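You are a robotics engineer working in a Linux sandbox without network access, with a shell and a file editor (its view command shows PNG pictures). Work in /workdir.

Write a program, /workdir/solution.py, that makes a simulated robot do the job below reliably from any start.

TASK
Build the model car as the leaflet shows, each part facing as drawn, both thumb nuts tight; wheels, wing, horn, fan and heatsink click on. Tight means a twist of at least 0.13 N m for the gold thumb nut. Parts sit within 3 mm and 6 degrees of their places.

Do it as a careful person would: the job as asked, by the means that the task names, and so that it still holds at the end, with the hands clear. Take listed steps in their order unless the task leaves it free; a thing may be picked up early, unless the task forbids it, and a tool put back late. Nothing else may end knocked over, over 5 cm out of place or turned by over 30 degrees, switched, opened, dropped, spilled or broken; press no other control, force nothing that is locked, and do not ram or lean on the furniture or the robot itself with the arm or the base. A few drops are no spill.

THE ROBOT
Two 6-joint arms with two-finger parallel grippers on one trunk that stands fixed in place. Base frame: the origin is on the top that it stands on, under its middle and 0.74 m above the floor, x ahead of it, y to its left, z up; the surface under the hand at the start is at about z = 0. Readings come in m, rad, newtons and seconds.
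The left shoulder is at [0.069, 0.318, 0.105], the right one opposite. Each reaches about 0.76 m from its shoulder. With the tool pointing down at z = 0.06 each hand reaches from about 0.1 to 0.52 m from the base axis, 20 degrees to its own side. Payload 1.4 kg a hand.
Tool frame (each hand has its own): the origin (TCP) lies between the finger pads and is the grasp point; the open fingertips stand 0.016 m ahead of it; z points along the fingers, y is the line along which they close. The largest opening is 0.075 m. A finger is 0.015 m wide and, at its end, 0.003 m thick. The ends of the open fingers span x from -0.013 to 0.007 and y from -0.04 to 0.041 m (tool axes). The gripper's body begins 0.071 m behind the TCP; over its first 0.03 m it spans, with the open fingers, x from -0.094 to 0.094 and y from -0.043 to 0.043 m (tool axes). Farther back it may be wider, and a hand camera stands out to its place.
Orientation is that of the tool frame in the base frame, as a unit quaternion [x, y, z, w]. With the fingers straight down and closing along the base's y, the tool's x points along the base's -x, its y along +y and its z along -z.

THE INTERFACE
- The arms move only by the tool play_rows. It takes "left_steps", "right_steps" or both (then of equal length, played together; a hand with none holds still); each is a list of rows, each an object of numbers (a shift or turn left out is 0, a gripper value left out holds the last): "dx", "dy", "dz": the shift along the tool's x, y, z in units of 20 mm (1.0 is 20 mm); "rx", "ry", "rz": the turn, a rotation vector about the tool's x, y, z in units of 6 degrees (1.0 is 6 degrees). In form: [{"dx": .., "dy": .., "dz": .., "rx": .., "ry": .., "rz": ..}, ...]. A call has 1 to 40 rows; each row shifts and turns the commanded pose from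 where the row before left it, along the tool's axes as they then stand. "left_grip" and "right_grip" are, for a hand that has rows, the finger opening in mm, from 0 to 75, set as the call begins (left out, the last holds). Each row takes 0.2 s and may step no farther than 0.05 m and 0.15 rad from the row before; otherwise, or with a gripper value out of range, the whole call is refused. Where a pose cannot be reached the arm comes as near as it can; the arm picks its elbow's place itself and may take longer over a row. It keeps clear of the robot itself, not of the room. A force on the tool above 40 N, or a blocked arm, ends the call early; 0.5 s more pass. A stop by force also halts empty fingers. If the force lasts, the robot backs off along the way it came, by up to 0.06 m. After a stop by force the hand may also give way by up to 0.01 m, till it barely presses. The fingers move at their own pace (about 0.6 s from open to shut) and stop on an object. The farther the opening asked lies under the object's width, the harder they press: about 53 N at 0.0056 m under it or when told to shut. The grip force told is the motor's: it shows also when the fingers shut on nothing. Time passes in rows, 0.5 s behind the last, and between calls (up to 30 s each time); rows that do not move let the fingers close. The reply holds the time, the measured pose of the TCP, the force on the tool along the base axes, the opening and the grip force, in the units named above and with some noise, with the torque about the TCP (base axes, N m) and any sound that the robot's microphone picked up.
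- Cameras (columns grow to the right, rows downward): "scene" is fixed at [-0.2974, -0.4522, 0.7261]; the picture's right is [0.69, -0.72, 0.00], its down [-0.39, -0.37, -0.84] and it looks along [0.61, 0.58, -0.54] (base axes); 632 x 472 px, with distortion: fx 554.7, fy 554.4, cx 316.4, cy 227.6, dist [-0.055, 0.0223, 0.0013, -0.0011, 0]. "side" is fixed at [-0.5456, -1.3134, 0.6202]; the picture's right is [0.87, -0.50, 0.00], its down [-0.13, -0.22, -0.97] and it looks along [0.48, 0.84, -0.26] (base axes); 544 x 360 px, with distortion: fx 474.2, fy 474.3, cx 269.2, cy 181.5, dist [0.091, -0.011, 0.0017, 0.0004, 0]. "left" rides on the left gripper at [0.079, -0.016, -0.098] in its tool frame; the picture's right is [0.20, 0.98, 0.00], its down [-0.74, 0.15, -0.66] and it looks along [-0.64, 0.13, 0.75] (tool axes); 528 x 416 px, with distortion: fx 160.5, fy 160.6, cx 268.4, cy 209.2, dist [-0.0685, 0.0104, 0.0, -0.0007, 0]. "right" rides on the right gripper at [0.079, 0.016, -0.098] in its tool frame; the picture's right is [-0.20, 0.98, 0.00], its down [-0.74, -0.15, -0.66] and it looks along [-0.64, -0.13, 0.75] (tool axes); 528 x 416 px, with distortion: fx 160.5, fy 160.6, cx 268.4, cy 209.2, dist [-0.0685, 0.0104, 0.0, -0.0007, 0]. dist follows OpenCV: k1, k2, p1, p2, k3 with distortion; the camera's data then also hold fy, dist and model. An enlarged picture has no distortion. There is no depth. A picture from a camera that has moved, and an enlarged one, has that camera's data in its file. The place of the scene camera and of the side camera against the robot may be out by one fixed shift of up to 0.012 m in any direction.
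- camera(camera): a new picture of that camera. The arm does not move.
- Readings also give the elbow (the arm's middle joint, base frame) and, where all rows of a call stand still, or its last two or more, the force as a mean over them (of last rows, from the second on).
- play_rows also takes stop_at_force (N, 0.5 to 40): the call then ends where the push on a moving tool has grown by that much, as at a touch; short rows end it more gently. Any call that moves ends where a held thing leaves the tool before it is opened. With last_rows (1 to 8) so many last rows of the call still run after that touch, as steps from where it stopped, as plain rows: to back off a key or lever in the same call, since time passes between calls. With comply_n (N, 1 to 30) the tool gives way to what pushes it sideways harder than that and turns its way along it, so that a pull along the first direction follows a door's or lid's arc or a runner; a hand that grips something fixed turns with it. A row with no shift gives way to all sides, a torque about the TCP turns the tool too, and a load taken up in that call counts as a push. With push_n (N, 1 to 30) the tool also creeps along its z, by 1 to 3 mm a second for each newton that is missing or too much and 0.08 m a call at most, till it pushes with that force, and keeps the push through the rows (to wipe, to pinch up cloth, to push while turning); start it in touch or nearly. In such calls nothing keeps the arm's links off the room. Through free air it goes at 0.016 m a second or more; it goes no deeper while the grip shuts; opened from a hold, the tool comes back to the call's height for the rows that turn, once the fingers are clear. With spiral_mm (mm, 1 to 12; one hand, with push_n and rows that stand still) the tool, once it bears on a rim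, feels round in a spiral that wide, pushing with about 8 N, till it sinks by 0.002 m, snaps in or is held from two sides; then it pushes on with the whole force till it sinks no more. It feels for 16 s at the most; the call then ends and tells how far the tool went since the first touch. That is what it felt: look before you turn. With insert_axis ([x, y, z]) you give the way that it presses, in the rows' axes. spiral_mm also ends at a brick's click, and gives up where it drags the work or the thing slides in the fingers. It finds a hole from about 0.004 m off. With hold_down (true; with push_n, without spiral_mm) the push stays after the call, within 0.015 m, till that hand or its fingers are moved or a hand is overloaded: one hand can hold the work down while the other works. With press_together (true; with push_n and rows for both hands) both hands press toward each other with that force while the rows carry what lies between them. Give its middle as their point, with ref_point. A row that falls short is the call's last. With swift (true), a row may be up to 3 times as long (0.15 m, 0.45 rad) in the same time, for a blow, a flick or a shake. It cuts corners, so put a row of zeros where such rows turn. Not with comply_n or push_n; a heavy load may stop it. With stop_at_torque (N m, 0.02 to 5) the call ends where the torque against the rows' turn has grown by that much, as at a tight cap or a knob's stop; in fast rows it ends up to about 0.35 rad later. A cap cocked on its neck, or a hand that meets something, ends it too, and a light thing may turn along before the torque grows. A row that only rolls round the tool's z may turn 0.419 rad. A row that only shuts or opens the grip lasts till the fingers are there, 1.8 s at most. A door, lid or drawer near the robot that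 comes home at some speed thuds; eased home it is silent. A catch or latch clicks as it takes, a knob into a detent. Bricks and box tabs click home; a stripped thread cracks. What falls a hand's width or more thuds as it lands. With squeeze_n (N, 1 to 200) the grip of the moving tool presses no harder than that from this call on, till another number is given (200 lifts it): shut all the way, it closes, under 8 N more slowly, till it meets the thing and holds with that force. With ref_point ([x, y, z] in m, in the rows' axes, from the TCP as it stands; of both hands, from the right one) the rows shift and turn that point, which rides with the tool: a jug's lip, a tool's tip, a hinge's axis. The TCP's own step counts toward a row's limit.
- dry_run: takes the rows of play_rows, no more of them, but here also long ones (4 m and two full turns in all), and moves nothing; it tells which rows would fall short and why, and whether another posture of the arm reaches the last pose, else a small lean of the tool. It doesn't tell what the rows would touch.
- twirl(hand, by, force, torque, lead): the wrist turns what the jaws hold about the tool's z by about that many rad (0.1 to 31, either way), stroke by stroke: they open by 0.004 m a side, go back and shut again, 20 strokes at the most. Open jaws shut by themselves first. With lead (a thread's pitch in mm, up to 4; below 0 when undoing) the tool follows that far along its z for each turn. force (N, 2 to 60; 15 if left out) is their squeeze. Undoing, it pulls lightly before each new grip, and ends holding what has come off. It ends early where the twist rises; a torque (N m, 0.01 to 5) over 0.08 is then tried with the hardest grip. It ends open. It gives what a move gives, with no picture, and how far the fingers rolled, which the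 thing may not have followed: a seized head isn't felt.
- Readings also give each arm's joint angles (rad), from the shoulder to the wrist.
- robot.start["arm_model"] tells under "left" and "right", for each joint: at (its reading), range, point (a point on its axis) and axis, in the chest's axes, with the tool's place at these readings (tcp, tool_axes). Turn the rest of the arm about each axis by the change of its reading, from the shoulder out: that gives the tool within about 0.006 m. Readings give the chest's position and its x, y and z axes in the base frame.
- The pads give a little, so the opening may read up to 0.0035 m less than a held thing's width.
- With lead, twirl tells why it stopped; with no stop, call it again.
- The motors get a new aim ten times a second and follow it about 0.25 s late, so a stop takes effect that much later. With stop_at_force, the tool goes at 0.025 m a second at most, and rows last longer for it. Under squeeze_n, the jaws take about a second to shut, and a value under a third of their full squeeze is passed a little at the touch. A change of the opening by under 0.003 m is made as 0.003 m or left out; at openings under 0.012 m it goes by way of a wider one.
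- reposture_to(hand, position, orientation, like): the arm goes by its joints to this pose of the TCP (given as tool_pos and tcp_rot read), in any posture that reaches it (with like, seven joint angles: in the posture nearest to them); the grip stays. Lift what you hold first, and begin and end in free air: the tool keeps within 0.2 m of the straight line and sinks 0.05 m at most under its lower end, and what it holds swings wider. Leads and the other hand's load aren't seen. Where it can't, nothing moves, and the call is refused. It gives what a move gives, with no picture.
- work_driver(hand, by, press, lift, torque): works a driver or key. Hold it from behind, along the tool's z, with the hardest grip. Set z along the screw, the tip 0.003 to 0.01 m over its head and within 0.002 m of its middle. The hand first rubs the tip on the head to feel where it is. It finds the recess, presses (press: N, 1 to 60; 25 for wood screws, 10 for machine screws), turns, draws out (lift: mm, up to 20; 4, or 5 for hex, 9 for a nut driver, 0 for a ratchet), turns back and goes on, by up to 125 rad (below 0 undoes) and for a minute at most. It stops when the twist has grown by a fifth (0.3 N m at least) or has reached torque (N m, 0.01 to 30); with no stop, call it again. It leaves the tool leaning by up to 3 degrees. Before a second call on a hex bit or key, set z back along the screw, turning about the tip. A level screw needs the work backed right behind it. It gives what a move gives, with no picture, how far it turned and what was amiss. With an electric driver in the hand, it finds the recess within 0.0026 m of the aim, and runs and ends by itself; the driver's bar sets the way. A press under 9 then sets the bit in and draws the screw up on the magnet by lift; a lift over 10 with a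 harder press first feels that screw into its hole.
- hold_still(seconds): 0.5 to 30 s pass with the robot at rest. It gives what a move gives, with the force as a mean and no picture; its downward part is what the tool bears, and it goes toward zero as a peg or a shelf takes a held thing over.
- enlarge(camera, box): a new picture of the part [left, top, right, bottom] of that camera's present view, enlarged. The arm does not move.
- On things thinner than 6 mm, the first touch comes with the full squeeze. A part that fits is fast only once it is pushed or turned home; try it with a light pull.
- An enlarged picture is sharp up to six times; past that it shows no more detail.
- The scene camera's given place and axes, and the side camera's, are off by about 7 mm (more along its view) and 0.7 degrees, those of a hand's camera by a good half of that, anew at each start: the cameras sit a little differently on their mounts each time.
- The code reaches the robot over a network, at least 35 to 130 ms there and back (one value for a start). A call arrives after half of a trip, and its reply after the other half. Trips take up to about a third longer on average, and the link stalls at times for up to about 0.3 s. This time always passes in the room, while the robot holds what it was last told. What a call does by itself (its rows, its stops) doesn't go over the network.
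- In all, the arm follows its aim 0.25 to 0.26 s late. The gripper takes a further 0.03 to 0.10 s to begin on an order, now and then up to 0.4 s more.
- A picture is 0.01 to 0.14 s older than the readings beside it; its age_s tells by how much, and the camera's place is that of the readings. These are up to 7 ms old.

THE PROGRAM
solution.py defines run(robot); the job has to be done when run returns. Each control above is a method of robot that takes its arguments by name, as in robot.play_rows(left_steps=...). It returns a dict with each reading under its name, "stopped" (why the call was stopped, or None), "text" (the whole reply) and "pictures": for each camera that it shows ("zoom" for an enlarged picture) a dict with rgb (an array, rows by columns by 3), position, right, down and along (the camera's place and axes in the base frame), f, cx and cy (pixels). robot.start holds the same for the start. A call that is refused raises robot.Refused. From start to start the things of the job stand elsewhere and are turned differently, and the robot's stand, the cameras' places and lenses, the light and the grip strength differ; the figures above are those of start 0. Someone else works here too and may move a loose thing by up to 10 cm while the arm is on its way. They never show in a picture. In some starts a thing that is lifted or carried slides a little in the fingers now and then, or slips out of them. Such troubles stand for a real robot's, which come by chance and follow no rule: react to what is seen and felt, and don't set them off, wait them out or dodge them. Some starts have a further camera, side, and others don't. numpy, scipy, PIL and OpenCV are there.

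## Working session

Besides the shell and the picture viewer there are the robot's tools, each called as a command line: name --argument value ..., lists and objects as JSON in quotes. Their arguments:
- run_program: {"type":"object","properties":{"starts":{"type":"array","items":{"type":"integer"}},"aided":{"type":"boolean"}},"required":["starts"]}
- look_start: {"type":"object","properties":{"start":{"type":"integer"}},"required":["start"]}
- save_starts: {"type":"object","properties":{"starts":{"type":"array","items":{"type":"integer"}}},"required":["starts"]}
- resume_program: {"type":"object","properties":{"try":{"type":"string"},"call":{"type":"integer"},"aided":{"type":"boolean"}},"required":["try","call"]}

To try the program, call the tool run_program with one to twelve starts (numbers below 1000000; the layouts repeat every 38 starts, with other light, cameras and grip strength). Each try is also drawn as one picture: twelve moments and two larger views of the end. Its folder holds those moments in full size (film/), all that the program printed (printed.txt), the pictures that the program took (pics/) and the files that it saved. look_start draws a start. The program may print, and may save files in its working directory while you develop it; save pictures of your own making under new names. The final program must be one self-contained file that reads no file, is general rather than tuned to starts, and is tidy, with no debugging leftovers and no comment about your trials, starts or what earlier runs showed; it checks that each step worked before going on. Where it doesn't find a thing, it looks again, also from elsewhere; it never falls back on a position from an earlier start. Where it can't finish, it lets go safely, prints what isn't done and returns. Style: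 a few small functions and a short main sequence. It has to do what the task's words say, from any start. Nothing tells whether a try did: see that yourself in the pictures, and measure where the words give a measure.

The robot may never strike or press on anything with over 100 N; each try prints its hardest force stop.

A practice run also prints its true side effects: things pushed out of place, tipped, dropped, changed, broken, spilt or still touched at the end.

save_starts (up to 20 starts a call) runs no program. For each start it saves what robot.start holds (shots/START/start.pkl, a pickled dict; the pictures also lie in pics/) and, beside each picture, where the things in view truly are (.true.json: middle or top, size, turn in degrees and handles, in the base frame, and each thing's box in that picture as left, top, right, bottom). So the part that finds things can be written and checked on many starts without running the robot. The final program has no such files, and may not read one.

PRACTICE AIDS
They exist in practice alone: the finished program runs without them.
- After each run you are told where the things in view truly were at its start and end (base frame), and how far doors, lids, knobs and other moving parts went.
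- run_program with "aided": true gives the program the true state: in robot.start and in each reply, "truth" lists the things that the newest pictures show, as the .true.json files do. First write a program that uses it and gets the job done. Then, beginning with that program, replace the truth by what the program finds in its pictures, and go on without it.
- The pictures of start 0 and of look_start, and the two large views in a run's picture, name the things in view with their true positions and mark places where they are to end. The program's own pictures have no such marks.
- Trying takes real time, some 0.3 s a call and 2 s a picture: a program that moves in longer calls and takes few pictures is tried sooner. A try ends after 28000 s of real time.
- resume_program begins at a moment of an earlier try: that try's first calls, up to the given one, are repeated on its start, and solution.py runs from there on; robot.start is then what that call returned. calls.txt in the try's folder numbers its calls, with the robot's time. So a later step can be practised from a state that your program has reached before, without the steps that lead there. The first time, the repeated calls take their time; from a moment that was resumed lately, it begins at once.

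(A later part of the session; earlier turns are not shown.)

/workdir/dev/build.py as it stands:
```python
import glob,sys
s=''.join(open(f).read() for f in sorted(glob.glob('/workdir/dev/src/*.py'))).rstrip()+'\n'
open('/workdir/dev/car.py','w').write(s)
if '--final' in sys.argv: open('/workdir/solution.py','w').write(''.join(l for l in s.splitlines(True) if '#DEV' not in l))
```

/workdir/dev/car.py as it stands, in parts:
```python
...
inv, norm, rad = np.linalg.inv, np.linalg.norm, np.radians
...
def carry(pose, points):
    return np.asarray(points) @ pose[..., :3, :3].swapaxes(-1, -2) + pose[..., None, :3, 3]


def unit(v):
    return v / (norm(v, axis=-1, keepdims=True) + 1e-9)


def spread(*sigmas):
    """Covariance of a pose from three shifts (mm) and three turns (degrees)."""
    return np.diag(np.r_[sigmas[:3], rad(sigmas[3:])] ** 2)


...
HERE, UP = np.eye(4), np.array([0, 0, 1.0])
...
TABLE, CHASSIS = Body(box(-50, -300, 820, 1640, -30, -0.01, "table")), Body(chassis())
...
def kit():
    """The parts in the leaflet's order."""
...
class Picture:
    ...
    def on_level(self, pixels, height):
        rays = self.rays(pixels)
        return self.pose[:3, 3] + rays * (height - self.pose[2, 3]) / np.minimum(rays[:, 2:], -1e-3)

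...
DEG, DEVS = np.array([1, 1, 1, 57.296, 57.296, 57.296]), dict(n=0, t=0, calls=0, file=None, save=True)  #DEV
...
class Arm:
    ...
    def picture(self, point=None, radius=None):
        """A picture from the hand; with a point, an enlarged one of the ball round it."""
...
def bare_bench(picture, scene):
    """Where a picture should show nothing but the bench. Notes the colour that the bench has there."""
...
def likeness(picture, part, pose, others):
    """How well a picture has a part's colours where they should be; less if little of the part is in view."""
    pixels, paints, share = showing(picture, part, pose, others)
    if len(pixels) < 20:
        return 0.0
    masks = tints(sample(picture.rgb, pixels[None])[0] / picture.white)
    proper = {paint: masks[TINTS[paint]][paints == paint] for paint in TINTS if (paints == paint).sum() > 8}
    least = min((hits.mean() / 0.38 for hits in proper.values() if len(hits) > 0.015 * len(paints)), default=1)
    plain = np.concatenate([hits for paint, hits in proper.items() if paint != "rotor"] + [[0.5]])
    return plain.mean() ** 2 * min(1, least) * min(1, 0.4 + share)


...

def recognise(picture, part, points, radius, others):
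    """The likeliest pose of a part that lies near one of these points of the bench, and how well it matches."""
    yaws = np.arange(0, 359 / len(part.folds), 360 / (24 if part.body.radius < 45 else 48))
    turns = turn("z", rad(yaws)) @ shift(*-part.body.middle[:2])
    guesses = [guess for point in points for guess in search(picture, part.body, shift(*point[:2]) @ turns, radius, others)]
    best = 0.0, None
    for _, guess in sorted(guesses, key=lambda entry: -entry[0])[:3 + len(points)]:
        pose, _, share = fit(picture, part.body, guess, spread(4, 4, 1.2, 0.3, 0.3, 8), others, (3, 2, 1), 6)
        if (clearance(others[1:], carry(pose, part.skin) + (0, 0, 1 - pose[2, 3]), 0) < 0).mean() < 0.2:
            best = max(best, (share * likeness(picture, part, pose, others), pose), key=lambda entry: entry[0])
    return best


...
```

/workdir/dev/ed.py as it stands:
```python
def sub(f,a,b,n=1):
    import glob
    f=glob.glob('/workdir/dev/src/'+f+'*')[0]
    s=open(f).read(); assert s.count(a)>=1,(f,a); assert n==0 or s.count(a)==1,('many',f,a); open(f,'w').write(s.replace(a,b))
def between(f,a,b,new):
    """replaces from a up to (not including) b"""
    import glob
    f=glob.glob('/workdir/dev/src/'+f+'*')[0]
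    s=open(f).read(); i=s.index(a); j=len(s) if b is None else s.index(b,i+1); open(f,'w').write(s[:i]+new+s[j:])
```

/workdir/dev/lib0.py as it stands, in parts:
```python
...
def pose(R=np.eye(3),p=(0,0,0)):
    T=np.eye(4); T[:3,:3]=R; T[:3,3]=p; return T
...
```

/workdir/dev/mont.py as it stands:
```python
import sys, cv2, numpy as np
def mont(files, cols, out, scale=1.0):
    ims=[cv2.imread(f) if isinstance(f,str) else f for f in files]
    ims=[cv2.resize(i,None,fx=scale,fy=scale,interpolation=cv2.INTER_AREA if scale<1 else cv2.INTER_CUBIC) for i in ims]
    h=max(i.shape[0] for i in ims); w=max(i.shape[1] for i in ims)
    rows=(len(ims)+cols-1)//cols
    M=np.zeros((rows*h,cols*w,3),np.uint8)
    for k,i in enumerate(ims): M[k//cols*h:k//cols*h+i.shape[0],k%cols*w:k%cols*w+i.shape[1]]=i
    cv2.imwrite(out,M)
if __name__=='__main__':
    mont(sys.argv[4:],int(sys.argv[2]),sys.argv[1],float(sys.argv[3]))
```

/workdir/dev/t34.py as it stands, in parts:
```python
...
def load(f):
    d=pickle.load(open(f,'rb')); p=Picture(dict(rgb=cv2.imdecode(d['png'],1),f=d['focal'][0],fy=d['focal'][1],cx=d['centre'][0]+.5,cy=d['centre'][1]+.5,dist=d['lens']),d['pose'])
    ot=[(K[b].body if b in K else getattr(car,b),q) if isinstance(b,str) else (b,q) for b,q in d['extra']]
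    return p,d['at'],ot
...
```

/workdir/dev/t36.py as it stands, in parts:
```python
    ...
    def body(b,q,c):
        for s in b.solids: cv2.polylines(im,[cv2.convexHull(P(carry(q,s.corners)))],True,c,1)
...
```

run_program --starts '[194,202,209,224,225,227,195,204,216,197]'

```text
start 194: the program ran to its end; ended at 340 s after 189 calls; force stops 0; side effects: none; picture: runs/048_start194/film.png
truly, at the start (base frame, m): car motor middle [0.117, -0.075, 0.022], turned 170.0 degrees; steering servo middle [0.383, 0.616, 0.017], turned -28.0 degrees; hardcase battery middle [0.103, 0.076, 0.012], turned -163.0 degrees; battery strap middle [0.245, 0.23, 0.012], turned -90.0 degrees; front bumper middle [0.191, 0.655, 0.008], turned -138.0 degrees; body post middle [0.475, 0.59, 0.04], turned -90.0 degrees; body post middle [0.475, 0.54, 0.04], turned -90.0 degrees; aerial tube middle [0.474, 0.487, 0.061], turned -90.0 degrees; motor heatsink middle [0.345, 0.11, 0.009], turned -72.0 degrees; steering horn middle [0.34, 0.548, 0.006], turned -39.0 degrees; cooling fan middle [0.426, 0.7, 0.006], turned 119.0 degrees; gold thumb nut middle [0.498, 0.432, 0.007], turned 159.0 degrees; rear wing middle [0.321, -0.192, 0.011], turned -117.0 degrees; car wheel middle [0.44, -0.061, 0.034], turned -90.0 degrees; car wheel middle [0.52, -0.061, 0.034], turned -90.0 degrees; car wheel middle [0.44, -0.129, 0.034], turned -90.0 degrees
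truly, at the end (base frame, m): car motor middle [0.117, -0.075, 0.022], turned 170.0 degrees; steering servo middle [0.383, 0.616, 0.017], turned -28.0 degrees; yellow receiver middle [0.417, 0.102, 0.009], turned 22.0 degrees; green speed controller middle [0.637, 0.48, 0.012], turned 90.0 degrees; hardcase battery middle [0.103, 0.076, 0.012], turned -163.0 degrees; battery strap middle [0.245, 0.23, 0.012], turned -90.0 degrees; front bumper middle [0.191, 0.655, 0.008], turned -138.0 degrees; body post middle [0.475, 0.59, 0.04], turned -90.0 degrees; aerial tube middle [0.474, 0.487, 0.061], turned -90.0 degrees; motor heatsink middle [0.345, 0.11, 0.009], turned -72.0 degrees; steering horn middle [0.34, 0.548, 0.006], turned -39.0 degrees; cooling fan middle [0.426, 0.7, 0.006], turned 119.0 degrees; gold thumb nut middle [0.498, 0.432, 0.007], turned 159.0 degrees; rear wing middle [0.321, -0.192, 0.011], turned -117.0 degrees; car wheel middle [0.44, -0.061, 0.034], turned -90.0 degrees; car wheel middle [0.52, -0.061, 0.034], turned -90.0 degrees

start 202: the program ran to its end; ended at 404 s after 271 calls; force stops 0; side effects: none; picture: runs/048_start202/film.png
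truly, at the start (base frame, m): car motor middle [0.123, 0.162, 0.022], turned 94.0 degrees; steering servo middle [0.397, 0.378, 0.017], turned 139.0 degrees; yellow receiver middle [0.152, 0.598, 0.009], turned -150.0 degrees; green speed controller middle [0.138, 0.503, 0.012], turned 40.0 degrees; hardcase battery middle [0.342, 0.216, 0.012], turned 53.0 degrees; battery strap middle [0.145, 0.38, 0.012], turned -90.0 degrees; front bumper middle [0.257, 0.781, 0.008], turned -83.0 degrees; body post middle [0.375, 0.74, 0.04], turned -90.0 degrees; body post middle [0.375, 0.69, 0.04], turned -90.0 degrees; aerial tube middle [0.374, 0.637, 0.061], turned -90.0 degrees; motor heatsink middle [0.077, 0.076, 0.009], turned 13.0 degrees; steering horn middle [0.089, 0.762, 0.006], turned 162.0 degrees; gold thumb nut middle [-0.028, 0.418, 0.007], turned -96.0 degrees; gold thumb nut middle [0.309, 0.6, 0.007], turned 80.0 degrees; rear wing middle [0.217, 0.17, 0.011], turned 163.0 degrees; car wheel middle [0.34, 0.089, 0.034], turned -90.0 degrees
truly, at the end (base frame, m): car motor middle [0.123, 0.162, 0.022], turned 94.0 degrees; steering servo middle [0.397, 0.378, 0.017], turned 139.0 degrees; yellow receiver middle [0.152, 0.598, 0.009], turned -150.0 degrees; green speed controller middle [0.138, 0.503, 0.012], turned 40.0 degrees; hardcase battery middle [0.342, 0.216, 0.012], turned 53.0 degrees; battery strap middle [0.145, 0.38, 0.012], turned -90.0 degrees; front bumper middle [0.257, 0.781, 0.008], turned -83.0 degrees; body post middle [0.375, 0.74, 0.04], turned -90.0 degrees; body post middle [0.375, 0.69, 0.04], turned -90.0 degrees; aerial tube middle [0.374, 0.637, 0.061], turned -90.0 degrees; motor heatsink middle [0.077, 0.076, 0.009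], turned 13.0 degrees; steering horn middle [0.089, 0.762, 0.006], turned 162.0 degrees; cooling fan middle [0.321, 0.513, 0.006], turned 130.0 degrees; gold thumb nut middle [-0.028, 0.418, 0.007], turned -96.0 degrees; gold thumb nut middle [0.309, 0.6, 0.007], turned 80.0 degrees; rear wing middle [0.217, 0.17, 0.011], turned 163.0 degrees

start 209: the program ran to its end; ended at 243 s after 163 calls; force stops 0; side effects: none; picture: runs/048_start209/film.png
truly, at the start (base frame, m): car motor middle [0.334, -0.436, 0.022], turned 5.0 degrees; steering servo middle [0.356, 0.26, 0.017], turned 84.0 degrees; yellow receiver middle [0.238, 0.307, 0.009], turned 76.0 degrees; green speed controller middle [0.629, 0.229, 0.012], turned 16.0 degrees; hardcase battery middle [0.131, -0.003, 0.012], turned -148.0 degrees; battery strap middle [0.245, -0.07, 0.012], turned -90.0 degrees; front bumper middle [0.352, 0.362, 0.008], turned -47.0 degrees; body post middle [0.475, 0.29, 0.04], turned -90.0 degrees; body post middle [0.475, 0.24, 0.04], turned -90.0 degrees; aerial tube middle [0.474, 0.187, 0.061], turned -90.0 degrees; motor heatsink middle [0.216, -0.284, 0.009], turned -31.0 degrees; cooling fan middle [0.136, 0.137, 0.006], turned -161.0 degrees; gold thumb nut middle [0.412, 0.083, 0.007], turned -48.0 degrees; gold thumb nut middle [0.307, -0.027, 0.007], turned 104.0 degrees; rear wing middle [0.155, -0.43, 0.011], turned 166.0 degrees; car wheel middle [0.44, -0.361, 0.034], turned -90.0 degrees
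truly, at the end (base frame, m): car motor middle [0.334, -0.436, 0.022], turned 5.0 degrees; steering servo middle [0.356, 0.26, 0.017], turned 84.0 degrees; yellow receiver middle [0.238, 0.307, 0.009], turned 76.0 degrees; green speed controller middle [0.629, 0.229, 0.012], turned 16.0 degrees; hardcase battery middle [0.131, -0.003, 0.012], turned -148.0 degrees; battery strap middle [0.245, -0.07, 0.012], turned -90.0 degrees; front bumper middle [0.352, 0.362, 0.008], turned -47.0 degrees; body post middle [0.475, 0.29, 0.04], turned -90.0 degrees; body post middle [0.475, 0.24, 0.04], turned -90.0 degrees; aerial tube middle [0.474, 0.187, 0.061], turned -90.0 degrees; motor heatsink middle [0.216, -0.284, 0.009], turned -31.0 degrees; cooling fan middle [0.136, 0.137, 0.006], turned -161.0 degrees; gold thumb nut middle [0.307, -0.027, 0.007], turned 104.0 degrees; rear wing middle [0.155, -0.43, 0.011], turned 166.0 degrees; car wheel middle [0.44, -0.361, 0.034], turned -90.0 degrees; car wheel middle [0.52, -0.361, 0.034], turned -90.0 degrees

start 224: the program ran to its end; ended at 259 s after 153 calls; force stops 0; side effects: none; picture: runs/048_start224/film.png
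truly, at the start (base frame, m): car motor middle [0.149, 0.181, 0.022], turned 146.0 degrees; steering servo middle [0.275, 0.117, 0.017], turned 47.0 degrees; yellow receiver middle [0.354, 0.602, 0.009], turned -91.0 degrees; green speed controller middle [0.49, 0.392, 0.012], turned -54.0 degrees; hardcase battery middle [0.081, -0.111, 0.012], turned -2.0 degrees; battery strap middle [0.245, 0.23, 0.012], turned -90.0 degrees; front bumper middle [0.087, 0.574, 0.008], turned -153.0 degrees; body post middle [0.475, 0.59, 0.04], turned -90.0 degrees; body post middle [0.475, 0.54, 0.04], turned -90.0 degrees; aerial tube middle [0.474, 0.487, 0.061], turned -90.0 degrees; steering horn middle [0.379, 0.358, 0.006], turned 164.0 degrees; cooling fan middle [0.286, 0.406, 0.006], turned 147.0 degrees; gold thumb nut middle [0.153, 0.354, 0.007], turned -22.0 degrees; gold thumb nut middle [0.131, 0.457, 0.007], turned 78.0 degrees; rear wing middle [0.257, -0.047, 0.011], turned 158.0 degrees; car wheel middle [0.44, -0.061, 0.034], turned -90.0 degrees
truly, at the end (base frame, m): car motor middle [0.149, 0.181, 0.022], turned 146.0 degrees; steering servo middle [0.275, 0.117, 0.017], turned 47.0 degrees; yellow receiver middle [0.354, 0.602, 0.009], turned -91.0 degrees; green speed controller middle [0.49, 0.392, 0.012], turned -54.0 degrees; hardcase battery middle [0.081, -0.111, 0.012], turned -2.0 degrees; battery strap middle [0.245, 0.23, 0.012], turned -90.0 degrees; front bumper middle [0.087, 0.574, 0.008], turned -153.0 degrees; body post middle [0.475, 0.59, 0.04], turned -90.0 degrees; body post middle [0.475, 0.54, 0.04], turned -90.0 degrees; aerial tube middle [0.474, 0.487, 0.061], turned -90.0 degrees; motor heatsink middle [0.407, 0.104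, 0.009], turned -95.0 degrees; cooling fan middle [0.286, 0.406, 0.006], turned 147.0 degrees; gold thumb nut middle [0.153, 0.354, 0.007], turned -22.0 degrees; gold thumb nut middle [0.131, 0.457, 0.007], turned 78.0 degrees; rear wing middle [0.257, -0.047, 0.011], turned 158.0 degrees; car wheel middle [0.44, -0.061, 0.034], turned -90.0 degrees

start 225: the program ran to its end; ended at 231 s after 148 calls; force stops 0; side effects: none; picture: runs/048_start225/film.png
truly, at the start (base frame, m): car motor middle [0.302, -0.286, 0.022], turned -119.0 degrees; steering servo middle [0.33, 0.38, 0.017], turned 117.0 degrees; yellow receiver middle [0.321, 0.554, 0.009], turned -55.0 degrees; green speed controller middle [0.492, 0.583, 0.012], turned 61.0 degrees; hardcase battery middle [0.192, 0.237, 0.012], turned -180.0 degrees; battery strap middle [0.245, 0.13, 0.012], turned -90.0 degrees; front bumper middle [0.11, 0.492, 0.008], turned -177.0 degrees; body post middle [0.475, 0.49, 0.04], turned -90.0 degrees; body post middle [0.475, 0.44, 0.04], turned -90.0 degrees; aerial tube middle [0.474, 0.387, 0.061], turned -90.0 degrees; motor heatsink middle [0.288, -0.133, 0.009], turned 95.0 degrees; cooling fan middle [0.543, 0.428, 0.006], turned 50.0 degrees; gold thumb nut middle [0.301, 0.278, 0.007], turned -154.0 degrees; gold thumb nut middle [0.353, 0.246, 0.007], turned 142.0 degrees; rear wing middle [0.175, 0.098, 0.011], turned -8.0 degrees; car wheel middle [0.44, -0.161, 0.034], turned -90.0 degrees
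truly, at the end (base frame, m): car motor middle [0.302, -0.286, 0.022], turned -119.0 degrees; steering servo middle [0.33, 0.38, 0.017], turned 117.0 degrees; yellow receiver middle [0.321, 0.554, 0.009], turned -55.0 degrees; green speed controller middle [0.492, 0.583, 0.012], turned 61.0 degrees; hardcase battery middle [0.192, 0.237, 0.012], turned -180.0 degrees; battery strap middle [0.245, 0.13, 0.012], turned -90.0 degrees; front bumper middle [0.11, 0.492, 0.008], turned -177.0 degrees; body post middle [0.475, 0.49, 0.04], turned -90.0 degrees; body post middle [0.475, 0.44, 0.04], turned -90.0 degrees; aerial tube middle [0.474, 0.387, 0.061], turned -90.0 degrees; motor heatsink middle [0.288, -0.133, 0.009], turned 95.0 degrees; cooling fan middle [0.543, 0.428, 0.006], turned 50.0 degrees; gold thumb nut middle [0.301, 0.278, 0.007], turned -154.0 degrees; gold thumb nut middle [0.353, 0.246, 0.007], turned 142.0 degrees; rear wing middle [0.175, 0.098, 0.011], turned -8.0 degrees; car wheel middle [0.44, -0.161, 0.034], turned -90.0 degrees

start 227: the program ran to its end; ended at 213 s after 143 calls; force stops 0; side effects: none; picture: runs/048_start227/film.png
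truly, at the start (base frame, m): car motor middle [0.228, -0.216, 0.022], turned 132.0 degrees; steering servo middle [0.261, 0.302, 0.017], turned -69.0 degrees; yellow receiver middle [0.197, 0.266, 0.009], turned 6.0 degrees; green speed controller middle [0.279, 0.141, 0.012], turned -130.0 degrees; hardcase battery middle [0.193, -0.096, 0.012], turned -18.0 degrees; battery strap middle [0.245, 0.03, 0.012], turned -90.0 degrees; front bumper middle [0.373, 0.279, 0.008], turned 25.0 degrees; body post middle [0.475, 0.39, 0.04], turned -90.0 degrees; body post middle [0.475, 0.34, 0.04], turned -90.0 degrees; aerial tube middle [0.474, 0.287, 0.061], turned -90.0 degrees; motor heatsink middle [0.502, -0.396, 0.009], turned -30.0 degrees; steering horn middle [0.487, 0.172, 0.006], turned -174.0 degrees; cooling fan middle [0.25, 0.386, 0.006], turned -121.0 degrees; gold thumb nut middle [0.467, 0.065, 0.007], turned -128.0 degrees; rear wing middle [0.327, -0.39, 0.011], turned 174.0 degrees; car wheel middle [0.44, -0.261, 0.034], turned -90.0 degrees
truly, at the end (base frame, m): car motor middle [0.228, -0.216, 0.022], turned 132.0 degrees; steering servo middle [0.261, 0.302, 0.017], turned -69.0 degrees; yellow receiver middle [0.197, 0.266, 0.009], turned 6.0 degrees; green speed controller middle [0.279, 0.141, 0.012], turned -130.0 degrees; hardcase battery middle [0.193, -0.096, 0.012], turned -18.0 degrees; battery strap middle [0.245, 0.03, 0.012], turned -90.0 degrees; front bumper middle [0.373, 0.279, 0.008], turned 25.0 degrees; body post middle [0.475, 0.39, 0.04], turned -90.0 degrees; body post middle [0.475, 0.34, 0.04], turned -90.0 degrees; aerial tube middle [0.474, 0.287, 0.061], turned -90.0 degrees; motor heatsink middle [0.502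, -0.396, 0.009], turned -30.0 degrees; steering horn middle [0.487, 0.172, 0.006], turned -174.0 degrees; cooling fan middle [0.25, 0.386, 0.006], turned -121.0 degrees; gold thumb nut middle [0.385, 0.185, 0.007], turned 171.0 degrees; rear wing middle [0.327, -0.39, 0.011], turned 174.0 degrees; car wheel middle [0.44, -0.261, 0.034], turned -90.0 degrees

start 195: the program ran to its end; ended at 200 s after 138 calls; force stops 0; side effects: none; picture: runs/048_start195/film.png
truly, at the start (base frame, m): car motor middle [0.214, 0.172, 0.022], turned -11.0 degrees; steering servo middle [0.082, 0.483, 0.017], turned 31.0 degrees; yellow receiver middle [0.21, 0.531, 0.009], turned 80.0 degrees; green speed controller middle [0.355, 0.554, 0.012], turned 29.0 degrees; hardcase battery middle [0.336, 0.15, 0.012], turned 109.0 degrees; battery strap middle [0.245, 0.33, 0.012], turned -90.0 degrees; front bumper middle [0.198, 0.712, 0.008], turned 127.0 degrees; body post middle [0.475, 0.69, 0.04], turned -90.0 degrees; body post middle [0.475, 0.64, 0.04], turned -90.0 degrees; aerial tube middle [0.474, 0.587, 0.061], turned -90.0 degrees; motor heatsink middle [0.217, 0.007, 0.009], turned 89.0 degrees; steering horn middle [0.335, 0.704, 0.006], turned 53.0 degrees; cooling fan middle [0.398, 0.714, 0.006], turned -67.0 degrees; gold thumb nut middle [0.251, 0.433, 0.007], turned 108.0 degrees; rear wing middle [0.365, -0.039, 0.011], turned -14.0 degrees; car wheel middle [0.44, 0.039, 0.034], turned -90.0 degrees
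truly, at the end (base frame, m): car motor middle [0.214, 0.172, 0.022], turned -11.0 degrees; steering servo middle [0.082, 0.483, 0.017], turned 31.0 degrees; yellow receiver middle [0.21, 0.531, 0.009], turned 80.0 degrees; green speed controller middle [0.355, 0.554, 0.012], turned 29.0 degrees; hardcase battery middle [0.336, 0.15, 0.012], turned 109.0 degrees; battery strap middle [0.245, 0.33, 0.012], turned -90.0 degrees; front bumper middle [0.198, 0.712, 0.008], turned 127.0 degrees; body post middle [0.475, 0.69, 0.04], turned -90.0 degrees; body post middle [0.475, 0.64, 0.04], turned -90.0 degrees; aerial tube middle [0.474, 0.587, 0.061], turned -90.0 degrees; motor heatsink middle [0.217, 0.007, 0.009], turned 89.0 degrees; steering horn middle [0.335, 0.704, 0.006], turned 53.0 degrees; cooling fan middle [0.398, 0.714, 0.006], turned -67.0 degrees; gold thumb nut middle [0.251, 0.433, 0.007], turned 108.0 degrees; gold thumb nut middle [0.382, 0.429, 0.007], turned 172.0 degrees; rear wing middle [0.365, -0.039, 0.011], turned -14.0 degrees

start 204: the program ran to its end; ended at 244 s after 152 calls; force stops 0; side effects: none; picture: runs/048_start204/film.png
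truly, at the start (base frame, m): car motor middle [0.12, -0.149, 0.022], turned 150.0 degrees; steering servo middle [0.248, 0.115, 0.017], turned -107.0 degrees; yellow receiver middle [0.153, 0.141, 0.009], turned 30.0 degrees; green speed controller middle [0.608, 0.238, 0.012], turned -150.0 degrees; hardcase battery middle [0.278, -0.217, 0.012], turned -75.0 degrees; battery strap middle [0.245, -0.07, 0.012], turned -90.0 degrees; front bumper middle [0.35, 0.227, 0.008], turned 180.0 degrees; body post middle [0.475, 0.29, 0.04], turned -90.0 degrees; body post middle [0.475, 0.24, 0.04], turned -90.0 degrees; aerial tube middle [0.474, 0.187, 0.061], turned -90.0 degrees; motor heatsink middle [0.699, -0.392, 0.009], turned -178.0 degrees; cooling fan middle [0.284, 0.342, 0.006], turned -103.0 degrees; gold thumb nut middle [0.389, 0.129, 0.007], turned -45.0 degrees; gold thumb nut middle [0.508, -0.018, 0.007], turned 70.0 degrees; rear wing middle [0.163, -0.459, 0.011], turned 158.0 degrees; car wheel middle [0.44, -0.361, 0.034], turned -90.0 degrees
truly, at the end (base frame, m): car motor middle [0.12, -0.149, 0.022], turned 150.0 degrees; steering servo middle [0.248, 0.115, 0.017], turned -107.0 degrees; yellow receiver middle [0.153, 0.141, 0.009], turned 30.0 degrees; green speed controller middle [0.608, 0.238, 0.012], turned -150.0 degrees; hardcase battery middle [0.278, -0.217, 0.012], turned -75.0 degrees; battery strap middle [0.245, -0.07, 0.012], turned -90.0 degrees; front bumper middle [0.35, 0.227, 0.008], turned 180.0 degrees; body post middle [0.475, 0.29, 0.04], turned -90.0 degrees; body post middle [0.475, 0.24, 0.04], turned -90.0 degrees; aerial tube middle [0.474, 0.187, 0.061], turned -90.0 degrees; motor heatsink middle [0.699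, -0.392, 0.009], turned -178.0 degrees; steering horn middle [0.386, -0.169, 0.006], turned -123.0 degrees; cooling fan middle [0.284, 0.342, 0.006], turned -103.0 degrees; gold thumb nut middle [0.389, 0.129, 0.007], turned -45.0 degrees; gold thumb nut middle [0.508, -0.018, 0.007], turned 70.0 degrees; rear wing middle [0.163, -0.459, 0.011], turned 158.0 degrees

start 216: the program ran to its end; ended at 258 s after 148 calls; force stops 0; side effects: none; picture: runs/048_start216/film.png
truly, at the start (base frame, m): car motor middle [0.156, -0.056, 0.022], turned -163.0 degrees; steering servo middle [0.037, 0.586, 0.017], turned -77.0 degrees; green speed controller middle [0.384, 0.771, 0.012], turned -94.0 degrees; hardcase battery middle [0.169, 0.159, 0.012], turned -89.0 degrees; battery strap middle [0.145, 0.33, 0.012], turned -90.0 degrees; front bumper middle [0.205, 0.529, 0.008], turned -132.0 degrees; body post middle [0.375, 0.69, 0.04], turned -90.0 degrees; body post middle [0.375, 0.64, 0.04], turned -90.0 degrees; aerial tube middle [0.374, 0.587, 0.061], turned -90.0 degrees; motor heatsink middle [0.238, -0.115, 0.009], turned -71.0 degrees; cooling fan middle [0.304, 0.565, 0.006], turned -142.0 degrees; gold thumb nut middle [-0.011, 0.455, 0.007], turned 24.0 degrees; gold thumb nut middle [0.383, 0.406, 0.007], turned -110.0 degrees; rear wing middle [0.256, 0.047, 0.011], turned -17.0 degrees; car wheel middle [0.34, 0.039, 0.034], turned -90.0 degrees; car wheel middle [0.42, 0.039, 0.034], turned -90.0 degrees
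truly, at the end (base frame, m): car motor middle [0.156, -0.056, 0.022], turned -163.0 degrees; steering servo middle [0.037, 0.586, 0.017], turned -77.0 degrees; yellow receiver middle [0.11, 0.458, 0.009], turned 92.0 degrees; green speed controller middle [0.384, 0.771, 0.012], turned -94.0 degrees; hardcase battery middle [0.169, 0.159, 0.012], turned -89.0 degrees; battery strap middle [0.145, 0.33, 0.012], turned -90.0 degrees; front bumper middle [0.205, 0.529, 0.008], turned -132.0 degrees; body post middle [0.375, 0.69, 0.04], turned -90.0 degrees; body post middle [0.375, 0.64, 0.04], turned -90.0 degrees; aerial tube middle [0.374, 0.587, 0.061], turned -90.0 degrees; motor heatsink middle [0.238, -0.115, 0.009], turned -71.0 degrees; steering horn middle [0.314, 0.196, 0.006], turned -148.0 degrees; cooling fan middle [0.304, 0.565, 0.006], turned -142.0 degrees; gold thumb nut middle [-0.011, 0.455, 0.007], turned 24.0 degrees; gold thumb nut middle [0.383, 0.406, 0.007], turned -110.0 degrees; rear wing middle [0.256, 0.047, 0.011], turned -17.0 degrees

start 197: the program ran to its end; ended at 278 s after 177 calls; force stops 0; side effects: none; picture: runs/048_start197/film.png
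truly, at the start (base frame, m): car motor middle [0.147, 0.077, 0.022], turned -7.0 degrees; steering servo middle [0.126, 0.009, 0.017], turned 172.0 degrees; yellow receiver middle [0.363, 0.197, 0.009], turned 107.0 degrees; green speed controller middle [0.295, 0.266, 0.012], turned -146.0 degrees; hardcase battery middle [0.14, -0.144, 0.012], turned -130.0 degrees; battery strap middle [0.245, 0.03, 0.012], turned -90.0 degrees; front bumper middle [0.143, 0.417, 0.008], turned 45.0 degrees; body post middle [0.475, 0.39, 0.04], turned -90.0 degrees; body post middle [0.475, 0.34, 0.04], turned -90.0 degrees; aerial tube middle [0.474, 0.287, 0.061], turned -90.0 degrees; motor heatsink middle [0.414, -0.118, 0.009], turned -84.0 degrees; steering horn middle [0.313, -0.013, 0.006], turned -170.0 degrees; cooling fan middle [0.511, 0.46, 0.006], turned 129.0 degrees; gold thumb nut middle [0.54, 0.382, 0.007], turned 50.0 degrees; gold thumb nut middle [0.284, 0.452, 0.007], turned -164.0 degrees; rear wing middle [0.287, -0.202, 0.011], turned -109.0 degrees
truly, at the end (base frame, m): car motor middle [0.147, 0.077, 0.022], turned -7.0 degrees; steering servo middle [0.126, 0.009, 0.017], turned 172.0 degrees; yellow receiver middle [0.363, 0.197, 0.009], turned 107.0 degrees; green speed controller middle [0.295, 0.266, 0.012], turned -146.0 degrees; hardcase battery middle [0.14, -0.144, 0.012], turned -130.0 degrees; battery strap middle [0.245, 0.03, 0.012], turned -90.0 degrees; front bumper middle [0.143, 0.417, 0.008], turned 45.0 degrees; body post middle [0.475, 0.39, 0.04], turned -90.0 degrees; body post middle [0.475, 0.34, 0.04], turned -90.0 degrees; aerial tube middle [0.474, 0.287, 0.061], turned -90.0 degrees; motor heatsink middle [0.414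, -0.118, 0.009], turned -84.0 degrees; steering horn middle [0.313, -0.013, 0.006], turned -170.0 degrees; cooling fan middle [0.511, 0.46, 0.006], turned 129.0 degrees; gold thumb nut middle [0.54, 0.382, 0.007], turned 50.0 degrees; gold thumb nut middle [0.284, 0.452, 0.007], turned -164.0 degrees; rear wing middle [0.287, -0.202, 0.011], turned -109.0 degrees
```

```bash
cd /workdir; for d in runs/048_*; do echo "== $d views $(grep -c '\] view' $d/log.txt)"; grep "  peek\|CRASH\|PUSHED\|TROUBLE\|MISSING\|no truth\|CMP.* [0-9][0-9]\.[0-9]*$" $d/log.txt | sed 's/  */ /g; s/\[ /[/g; s/ t[0-9]* c[0-9]*\]/]/; s/\.[0-9]* / /4g' | cut -c1-125 | head -11; done
```

```text
== runs/048_start194 views 18
[134] peek 1 left [-247.68 274.43 65.76] thumb nut 0.48 [97 204 1 0 0 -5.87]
[134] peek 1 left [-247.68 274.43 65.76] receiver 0.12 [55 106 -0 -0 0 59 ]
[139] peek -1 right [-59.4 -375.86 55.77] heatsink 0.41 [-45 -120 0 0 0 18.73]
[139] peek -1 right [-59.4 -375.86 55.77] receiver 0.4 [27 -126 0 -0 -0 113.08]
[139] peek -1 right [-59.4 -375.86 55.77] speed controller 0.0 
[173] CMP receiver no truth [27.93 -126.6 0.27]
[176] peek 1 left [-221.87 179.45 57.35] receiver 0.11 [57 120 -0 -0 -0 78.38]
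[181] peek -1 right [-205.18 -260.45 48.84] heatsink 0.5 [-39 -106 -2 0 0 136 ]
[181] peek -1 right [-205.18 -260.45 48.84] receiver 0.27 [28 -126 0 -0 -0 118 ]
[186] peek 1 left [-247.1 244.88 69.09] receiver 0.06 [42 117 0 0 -0 69.76]
[189] peek -1 left [-242.57 -204.91 51.24] heatsink 0.33 [-47 -120 0 0 -0 19.38]
== runs/048_start195 views 10
[126] peek 1 left [-267.68 211.57 65.99] thumb nut 0.5 [-5 98 -0 -0 -0 0.35]
[129] peek 1 left [-279.47 171.04 69.42] thumb nut 0.45 [-8 99 -0 -0 -0 5.83]
[129] peek 1 left [-279.47 171.04 69.42] fan 0.01 [-38 105 -0 0 -0 6.75]
[132] peek -1 left [-215.42 -204.47 56.77] battery 0.49 [-53 -180 0 -0 -0 18.97]
[132] peek -1 left [-215.42 -204.47 56.77] thumb nut 0.0 [-37 -118 0 0 -0 -2.06]
[135] peek 1 left [-237.72 161.33 51.85] thumb nut 0.42 [-9 99 -0 0 -0 -0.73]
[135] peek 1 left [-237.72 161.33 51.85] fan 0.0 [-23 139 -3 -0 0 50.85]
[138] peek -1 left [-216.48 -137.01 61.11] thumb nut 0.15 [-46 -172 -0 -0 0 -5.84]
== runs/048_start197 views 11
[155] peek 1 left [-174.8 367.61 73.89] bumper 0.14 [18 135 -0 0 -0 109.45]
[158] peek -1 left [-231.32 -91.27 61.56] heatsink 0.48 [39 -155 -1 -0 0 78.97]
[158] peek -1 left [-231.32 -91.27 61.56] bumper 0.0 
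[163] CMP heatsink no truth [39.8 -155.75 -1.99]
[166] peek 1 left [-106.36 355.32 55.67] receiver 0.27 [-26 168 0 0 -0 20 ]
[169] peek -1 left [-246.6 -79.06 53.41] heatsink 0.26 [38 -151 3 0 0 101.01]
[172] peek 1 left [-156.85 170.02 48.63] receiver 0.38 [-27 167 0 0 -0 17 ]
[172] peek 1 left [-156.85 170.02 48.63] fan 0.0 
[177] peek -1 right [-293.55 -149.27 71.9 ] heatsink 0 [31 -148 0 -0 0 92.91]
[177] peek -1 right [-293.55 -149.27 71.9 ] fan 0 [-18 -108 -2 0 -0 87 ]
== runs/048_start202 views 26
[143] peek 1 left [-262.81 146.61 64.59] fan 0.05 [26 133 1 0 -0 52.58]
[148] peek -1 right [-117.35 -354.16 62.26] fan 0.27 [16 -133 1 0 -0 56.23]
[196] peek 1 left [-213.09 152.29 55.14] fan 0.02 [22 134 2 -0 0 24.53]
[201] peek -1 right [-156.04 -302.35 51.06] fan 0.07 [-5 -176 -2 0 0 40 ]
[246] peek 1 left [-238.65 75.08 62.94] fan 0.04 [36 133 -0 0 0 68.23]
[251] peek -1 right [-109.94 -396.41 63.67] fan 0.3 [14 -133 -1 -0 -0 6.54]
[251] CMP fan no truth [14.13 -133.44 -1.39]
[256] peek 1 left [-234.82 105.18 63.9 ] fan 0 [31 133 0 -0 0 39.59]
[261] peek -1 right [-21.55 -417.75 63.04] battery 0.5 [51 -163 -0 0 -0 142.55]
[261] peek -1 right [-21.55 -417.75 63.04] fan 0.08 [-4 -155 2 -0 0 78.67]
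[266] peek 1 left [-236.7 121.07 59.29] fan 0.02 [33 133 -0 0 -0 44.28]
== runs/048_start204 views 10
[127] peek 1 left [-203.57 310.77 64.64] horn 0.0 
[132] peek -1 right [-119.24 -351.03 61.58] horn 0.35 [3 -103 0 -0 -0 -26.12]
[132] CMP horn no truth [3.45 -103.09 0.06]
[137] peek 1 left [-190.54 177.55 43.58] thumb nut 0.54 [-5 198 0 -0 0 5.52]
[137] peek 1 left [-190.54 177.55 43.58] fan 0.02 [15 199 -7 -0 0 12.93]
[142] peek -1 right [-194.01 -215.14 57. ] horn 0 [0 -104 0 0 -0 -26.19]
[142] peek -1 right [-194.01 -215.14 57. ] fan 0 [-31 -147 -1 -0 -0 31.86]
[147] peek 1 left [-217.29 122.15 54.47] thumb nut 0.55 [-1 199 -0 0 -0 1.38]
[147] peek 1 left [-217.29 122.15 54.47] fan 0.01 [-23 121 -3 -0 0 59 ]
[152] peek -1 right [-155.35 -359.8 68.62] horn 0.35 [3 -102 -0 -0 0 -29 ]
[152] peek -1 right [-155.35 -359.8 68.62] fan 0.06 [-37 -132 -1 -0 0 18.37]
== runs/048_start209 views 10
[145] peek 1 left [-111.53 423.74 73.52] thumb nut 0.42 [23 149 -1 -0 0 0.81]
[145] peek 1 left [-111.53 423.74 73.52] horn 0.3 [34 102 0 -0 -0 -11.22]
[145] CMP horn no truth [34.3 102.19 0.35]
[148] peek 1 left [-113.21 287.65 53.09] thumb nut 0.42 [19 156 1 -0 0 1.06]
[148] peek 1 left [-113.21 287.65 53.09] horn 0.37 [34 100 -0 0 0 -11.26]
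[153] peek -1 right [-153.06 -301.75 50.63] thumb nut 0.0 [41 -95 2 -0 -0 1.43]
[158] peek 1 left [-136.49 248.25 49.15] thumb nut 0.46 [19 154 0 -0 0 -6.44]
[158] peek 1 left [-136.49 248.25 49.15] horn 0.34 [34 100 0 -0 -0 -12.41]
[163] peek -1 right [-256.07 -74.84 51.65] thumb nut 0.0 [36 -256 0 0 -0 1 ]
== runs/048_start216 views 10
[123] peek 1 left [-266.48 176.21 62.7 ] horn 0 
[128] peek -1 right [-4.14 -412.93 56.3 ] horn 0 [28 -137 -0 -0 -0 -57 ]
[128] CMP horn no truth [28.76 -137.53 -0.14]
[133] peek 1 left [-209.09 135.83 58.46] horn 0.0 
[138] peek -1 right [-53.73 -394.29 67.69] horn 0.32 [29 -139 -0 -0 -0 -57.62]
[143] peek 1 left [-256.76 180.37 55.7 ] horn 0 
[148] peek -1 right [-174.43 -289.82 54.79] horn 0.5 [30 -138 -0 -0 0 -44.33]
== runs/048_start224 views 10
[132] peek 1 left [-250.52 265.77 65.21] horn 0.47 [-11 118 -0 -0 -0 -96.84]
[132] peek 1 left [-250.52 265.77 65.21] heatsink 0.0 
[135] peek -1 left [-234.17 -161.35 61.03] heatsink 0.47 [29 -121 1 0 0 95.69]
[135] CMP heatsink no truth [29.88 -121.73 1.85]
[138] peek 1 left [-213.66 259.7 62.31] horn 0.42 [-12 119 -0 -0 -0 -100.13]
[138] peek 1 left [-213.66 259.7 62.31] heatsink 0.0 
[143] peek -1 right [-116.61 -380.02 65.61] heatsink 0.5 [23 -125 -0 -0 0 148.23]
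[143] peek -1 right [-116.61 -380.02 65.61] horn 0.0 
[148] peek 1 left [-230.71 267.24 55.51] horn 0.4 [-12 119 -0 -0 -0 -97.48]
[148] peek 1 left [-230.71 267.24 55.51] heatsink 0.0 
[153] peek -1 right [-108.94 -340.93 57.72] heatsink 0.52 [22 -123 -0 0 0 156.96]
== runs/048_start225 views 10
[134] peek 1 left [-198.66 164.33 58.54] horn 0.36 [24 116 -0 -0 -0 -47.04]
[134] CMP horn no truth [24.18 116.01 -0.5 ]
[137] peek 1 left [-251.67 300.53 68.79] thumb nut 0.39 [-36 115 -0 -0 -0 2.61]
[137] peek 1 left [-251.67 300.53 68.79] horn 0.34 [19 117 0 -0 -0 -47.96]
[140] peek -1 left [-220.14 -80.04 56.81] thumb nut 0.0 [39 -220 2 -0 -0 1.14]
[143] peek 1 left [-210.22 299.99 52.36] thumb nut 0.4 [-35 116 0 0 0 2.25]
[143] peek 1 left [-210.22 299.99 52.36] horn 0.29 [20 116 0 0 0 -26 ]
[148] peek -1 right [-209.57 -135.32 55.34] thumb nut 0.0 [38 -252 3 0 0 2.75]
== runs/048_start227 views 10
[128] peek 1 left [-178.48 162.01 52.42] thumb nut 0.47 [-4 154 0 0 0 2.02]
[128] peek 1 left [-178.48 162.01 52.42] fan 0.0 [-31 146 0 -0 0 28.24]
[133] peek -1 right [-122.54 -345.59 56.46] fan 0.14 [-24 -130 -2 -0 0 25 ]
[138] peek 1 left [-69.04 348.42 62.15] thumb nut 0.41 [-4 153 -0 -0 -0 -2 ]
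[138] peek 1 left [-69.04 348.42 62.15] fan 0.17 [-30 142 2 0 -0 5.38]
[143] peek -1 right [-301.19 -175.35 66.85] thumb nut 0.0 [-88 -106 -1 -0 0 0.19]
```

```bash
cd /workdir; python3 dev/mont.py /tmp/a.png 4 0.85 $(ls runs/048_start202/*peek_fan*.jpg | head -8) $(ls runs/048_start197/*peek_heat*.jpg | head -2) $(ls runs/048_start224/*peek_heatsink_0.[3-9]*.jpg | head -2)
```

```text
(no output)
```

View /tmp/a.png

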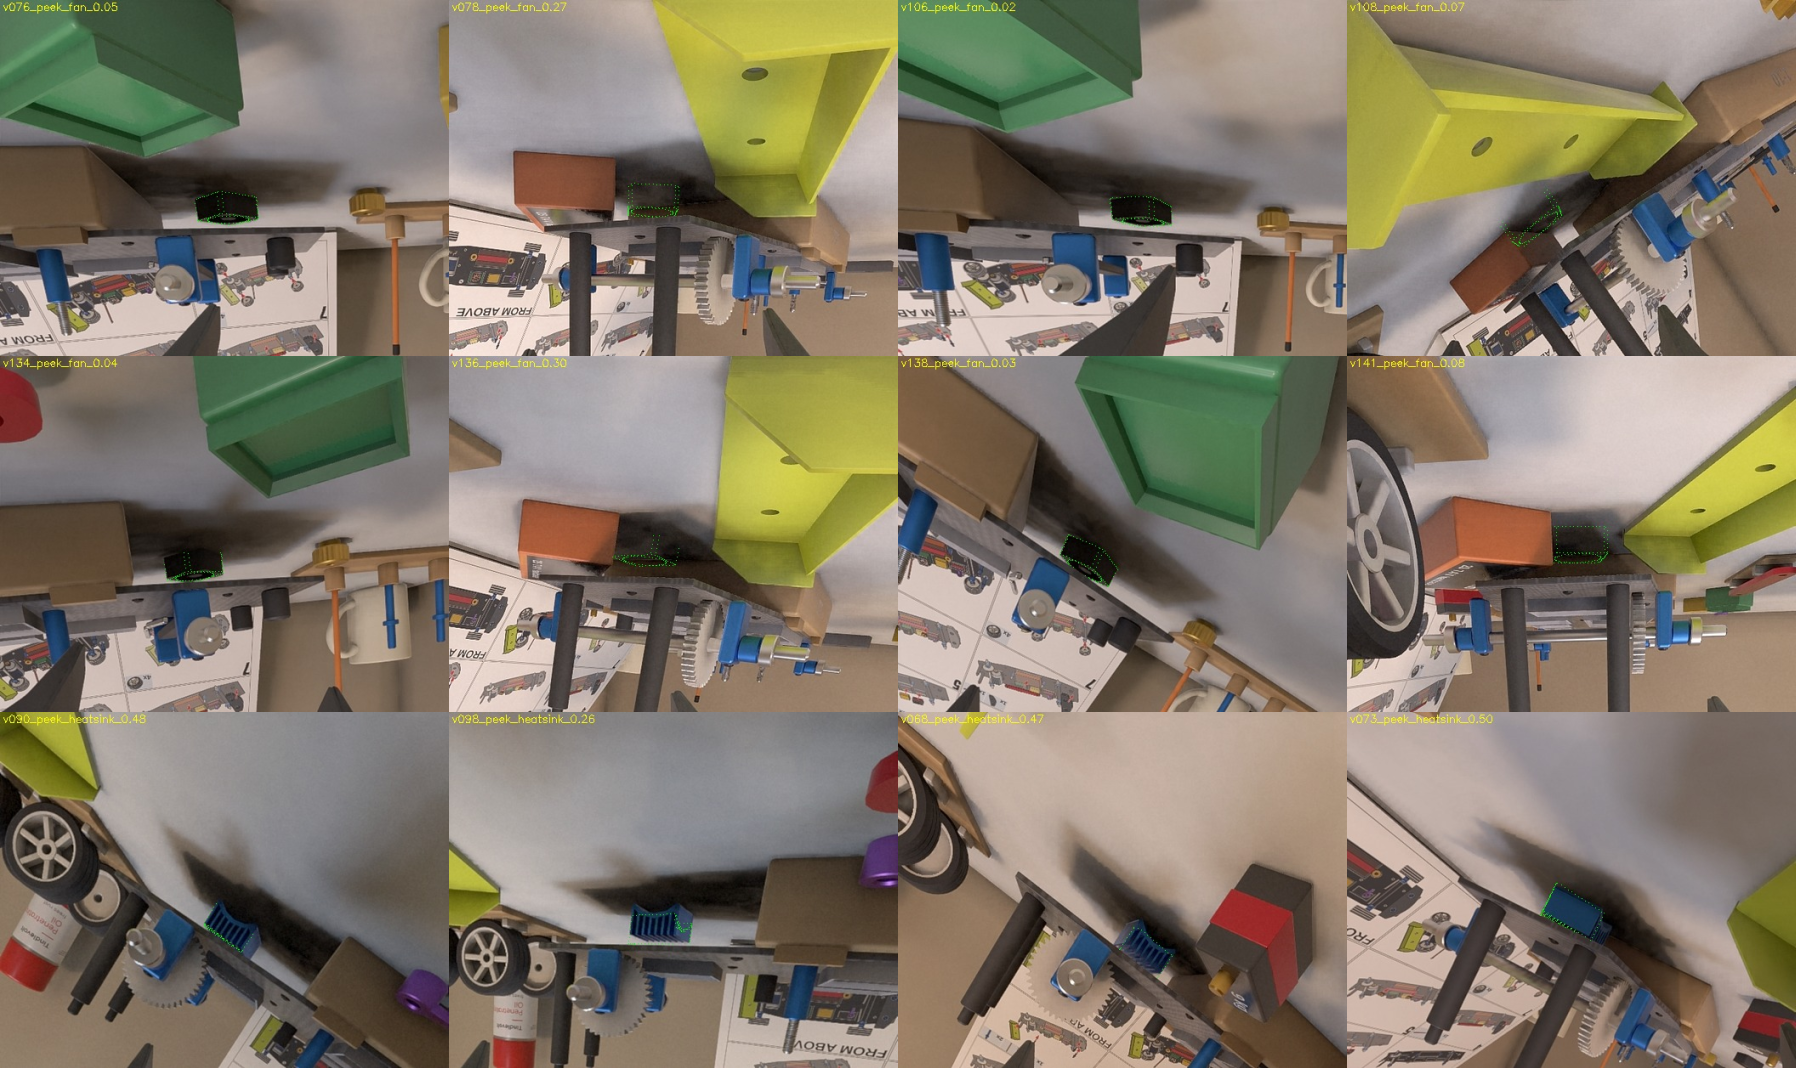

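```bash
cd /workdir/dev; export OMP_NUM_THREADS=1; cat t34.py | head -20; python3 - <<'E'
from ed import *
sub('70','def recognise(picture, part, points, radius, others):','def recognise(picture, part, points, radius, others, level=1.2):')
sub('70','spread(4, 4, 1.2, 0.3, 0.3, 8), others, (3, 2, 1), 6)','spread(4, 4, level, 0.3, 0.3, 8), others, (3, 2, 1), 6)')
sub('70','''    least = min((hits.mean() / 0.38 for hits in proper.values() if len(hits) > 0.015 * len(paints)), default=1)''','''    if unit((picture.pose - pose)[:3, 3]) @ pose[:3, 2] < 0.33:
        proper.pop("rotor", None)
    least = min((hits.mean() / 0.38 for hits in proper.values() if len(hits) > 0.015 * len(paints)), default=1)''')
E
python3 build.py; cat > t43.py <<'E'
from t34 import *
import glob
DEVS['save']=False
T={194:{'receiver':(27,-128),'heatsink':(-45,-120)},202:{'fan':(31,133),'battery':(52,-164)},209:{'thumb nut':(22,153),'horn':(34,101)},224:{'heatsink':(17,-126),'horn':(-11,128)},225:{'thumb nut':(-37,116),'horn':(21,116)},227:{'thumb nut':(-5,155)},195:{'thumb nut':(-8,99)},204:{'horn':(-4,-99)},216:{'horn':(24,-134)},197:{'heatsink':(24,-148),'receiver':(-27,167)}}
K={p.name:p for p in kit()}
for s in map(int,sys.argv[1:]):
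    for f in sorted(glob.glob(f'/workdir/runs/048_start{s}/v*_peek.pkl')):
        pic,others=load(f)[:2]; others=[others[0],(CHASSIS,HERE),*others[1:]]; bare_bench(pic,others)
        end=np.sign(pic.on_level(pic.size/2,12)[0,1]); places = np.array([(x, end * y, 12.0) for x in (-45, -15, 15, 45) for y in range(102, 200, 28)]); out=[]
        for n in {*[n for n,v in T[s].items() if v[1]*end>0],'fan'}:
            p=K[n]; t=T[s].get(n)
            if t and any(getattr(b,'name',0)==n and norm(q[:2,3]-t)<25 for b,q in others): continue
            for lv in (1.2,.3) if t and t[1]*end>0 else (.3,):
                m,q=recognise(pic,p,places,18,others,lv)
                out.append(f'{n[:4]} {m:.2f}'+(f' e{norm(carry(q,[p.body.middle])[0,:2]-t):.0f}' if t and m else ' FALSE')+(f' l{likeness(pic,p,q,others):.2f}' if m and lv<1 else ''))
        print(s,f[-13:-9],int(end),' | '.join(out),flush=True)
E
(python3 t43.py 194 202 209 224 > /tmp/r0.txt & python3 t43.py 225 227 195 204 216 197 > /tmp/r1.txt; wait); cat /tmp/r0.txt /tmp/r1.txt | cut -c1-150
```

```text
from devrun import *
import glob,re
DEVS['save']=False
K={p.name:p for p in kit()}
def load(f):
    d=pickle.load(open(f,'rb')); p=Picture(dict(rgb=cv2.imdecode(d['png'],1),f=d['focal'][0],fy=d['focal'][1],cx=d['centre'][0]+.5,cy=d['centre'][1]+.5,dist=d['lens']),d['pose'])
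    ot=[(K[b].body if b in K else getattr(car,b),q) if isinstance(b,str) else (b,q) for b,q in d['extra']]
    return p,d['at'],ot
if __name__=='__main__':
  ims=[]
  for s in range(134,146):
    d=f'/workdir/runs/046_start{s}'; F=sorted(glob.glob(d+'/v*_hand_*.pkl')); n=0; S=None
    for l in open(d+'/log.txt'):
        if 'slid?' in l:
            v=[float(x) for x in re.findall(r'-?\d+\.?\d*',l.split('slid?')[1])]
            if v[1]>.45 and v[1]>v[0]+.15: S=v
        if ' in hand ' in l:
            if S:
                p,at,ot=load(F[n]); part=K[F[n].split('_hand_')[1][:-4].replace('_',' ')]; tool=ot[-1][1]; before=tool@inv(motion(np.array(S[2:])/DEG))@inv(tool)@at
                bare_bench(p,ot); b2=fit(p,part.body,before,spread(1,1,1,1,1,1),ot,(2,1))[0]Traceback (most recent call last):
  File "/workdir/dev/t43.py", line 8, in <module>
    pic,others=load(f)[:2]; others=[others[0],(CHASSIS,HERE),*others[1:]]; bare_bench(pic,others)
                                                                           ~~~~~~~~~~^^^^^^^^^^^^
  File "/workdir/dev/car.py", line 1142, in bare_bench
    bare = (cast(scene, picture.pose[:3, 3], picture.rays(grid))[1] == "table").reshape(grid.shape[:2])
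            ~~~~^^^^^^^^^^^^^^^^^^^^^^^^^^^^^^^^^^^^^^^^^^^^^^^^
  File "/workdir/dev/car.py", line 179, in cast
    for body, pose in scene:
        ^^^^^^^^^^
ValueError: too many values to unpack (expected 2)
Traceback (most recent call last):
  File "/workdir/dev/t43.py", line 8, in <module>
    pic,others=load(f)[:2]; others=[others[0],(CHASSIS,HERE),*others[1:]]; bare_bench(pic,others)
                                                                           ~~~~~~~~~~^^^^^^^^^^^^
  File "/workdir/dev/car.py", line 1142, in bare_bench
    bare = (cast(scene, picture.pose[:3, 3], picture.rays(grid))[1] == "table").reshape(grid.shape[:2])
            ~~~~^^^^^^^^^^^^^^^^^^^^^^^^^^^^^^^^^^^^^^^^^^^^^^^^
  File "/workdir/dev/car.py", line 179, in cast
    for body, pose in scene:
        ^^^^^^^^^^
ValueError: too many values to unpack (expected 2)
```

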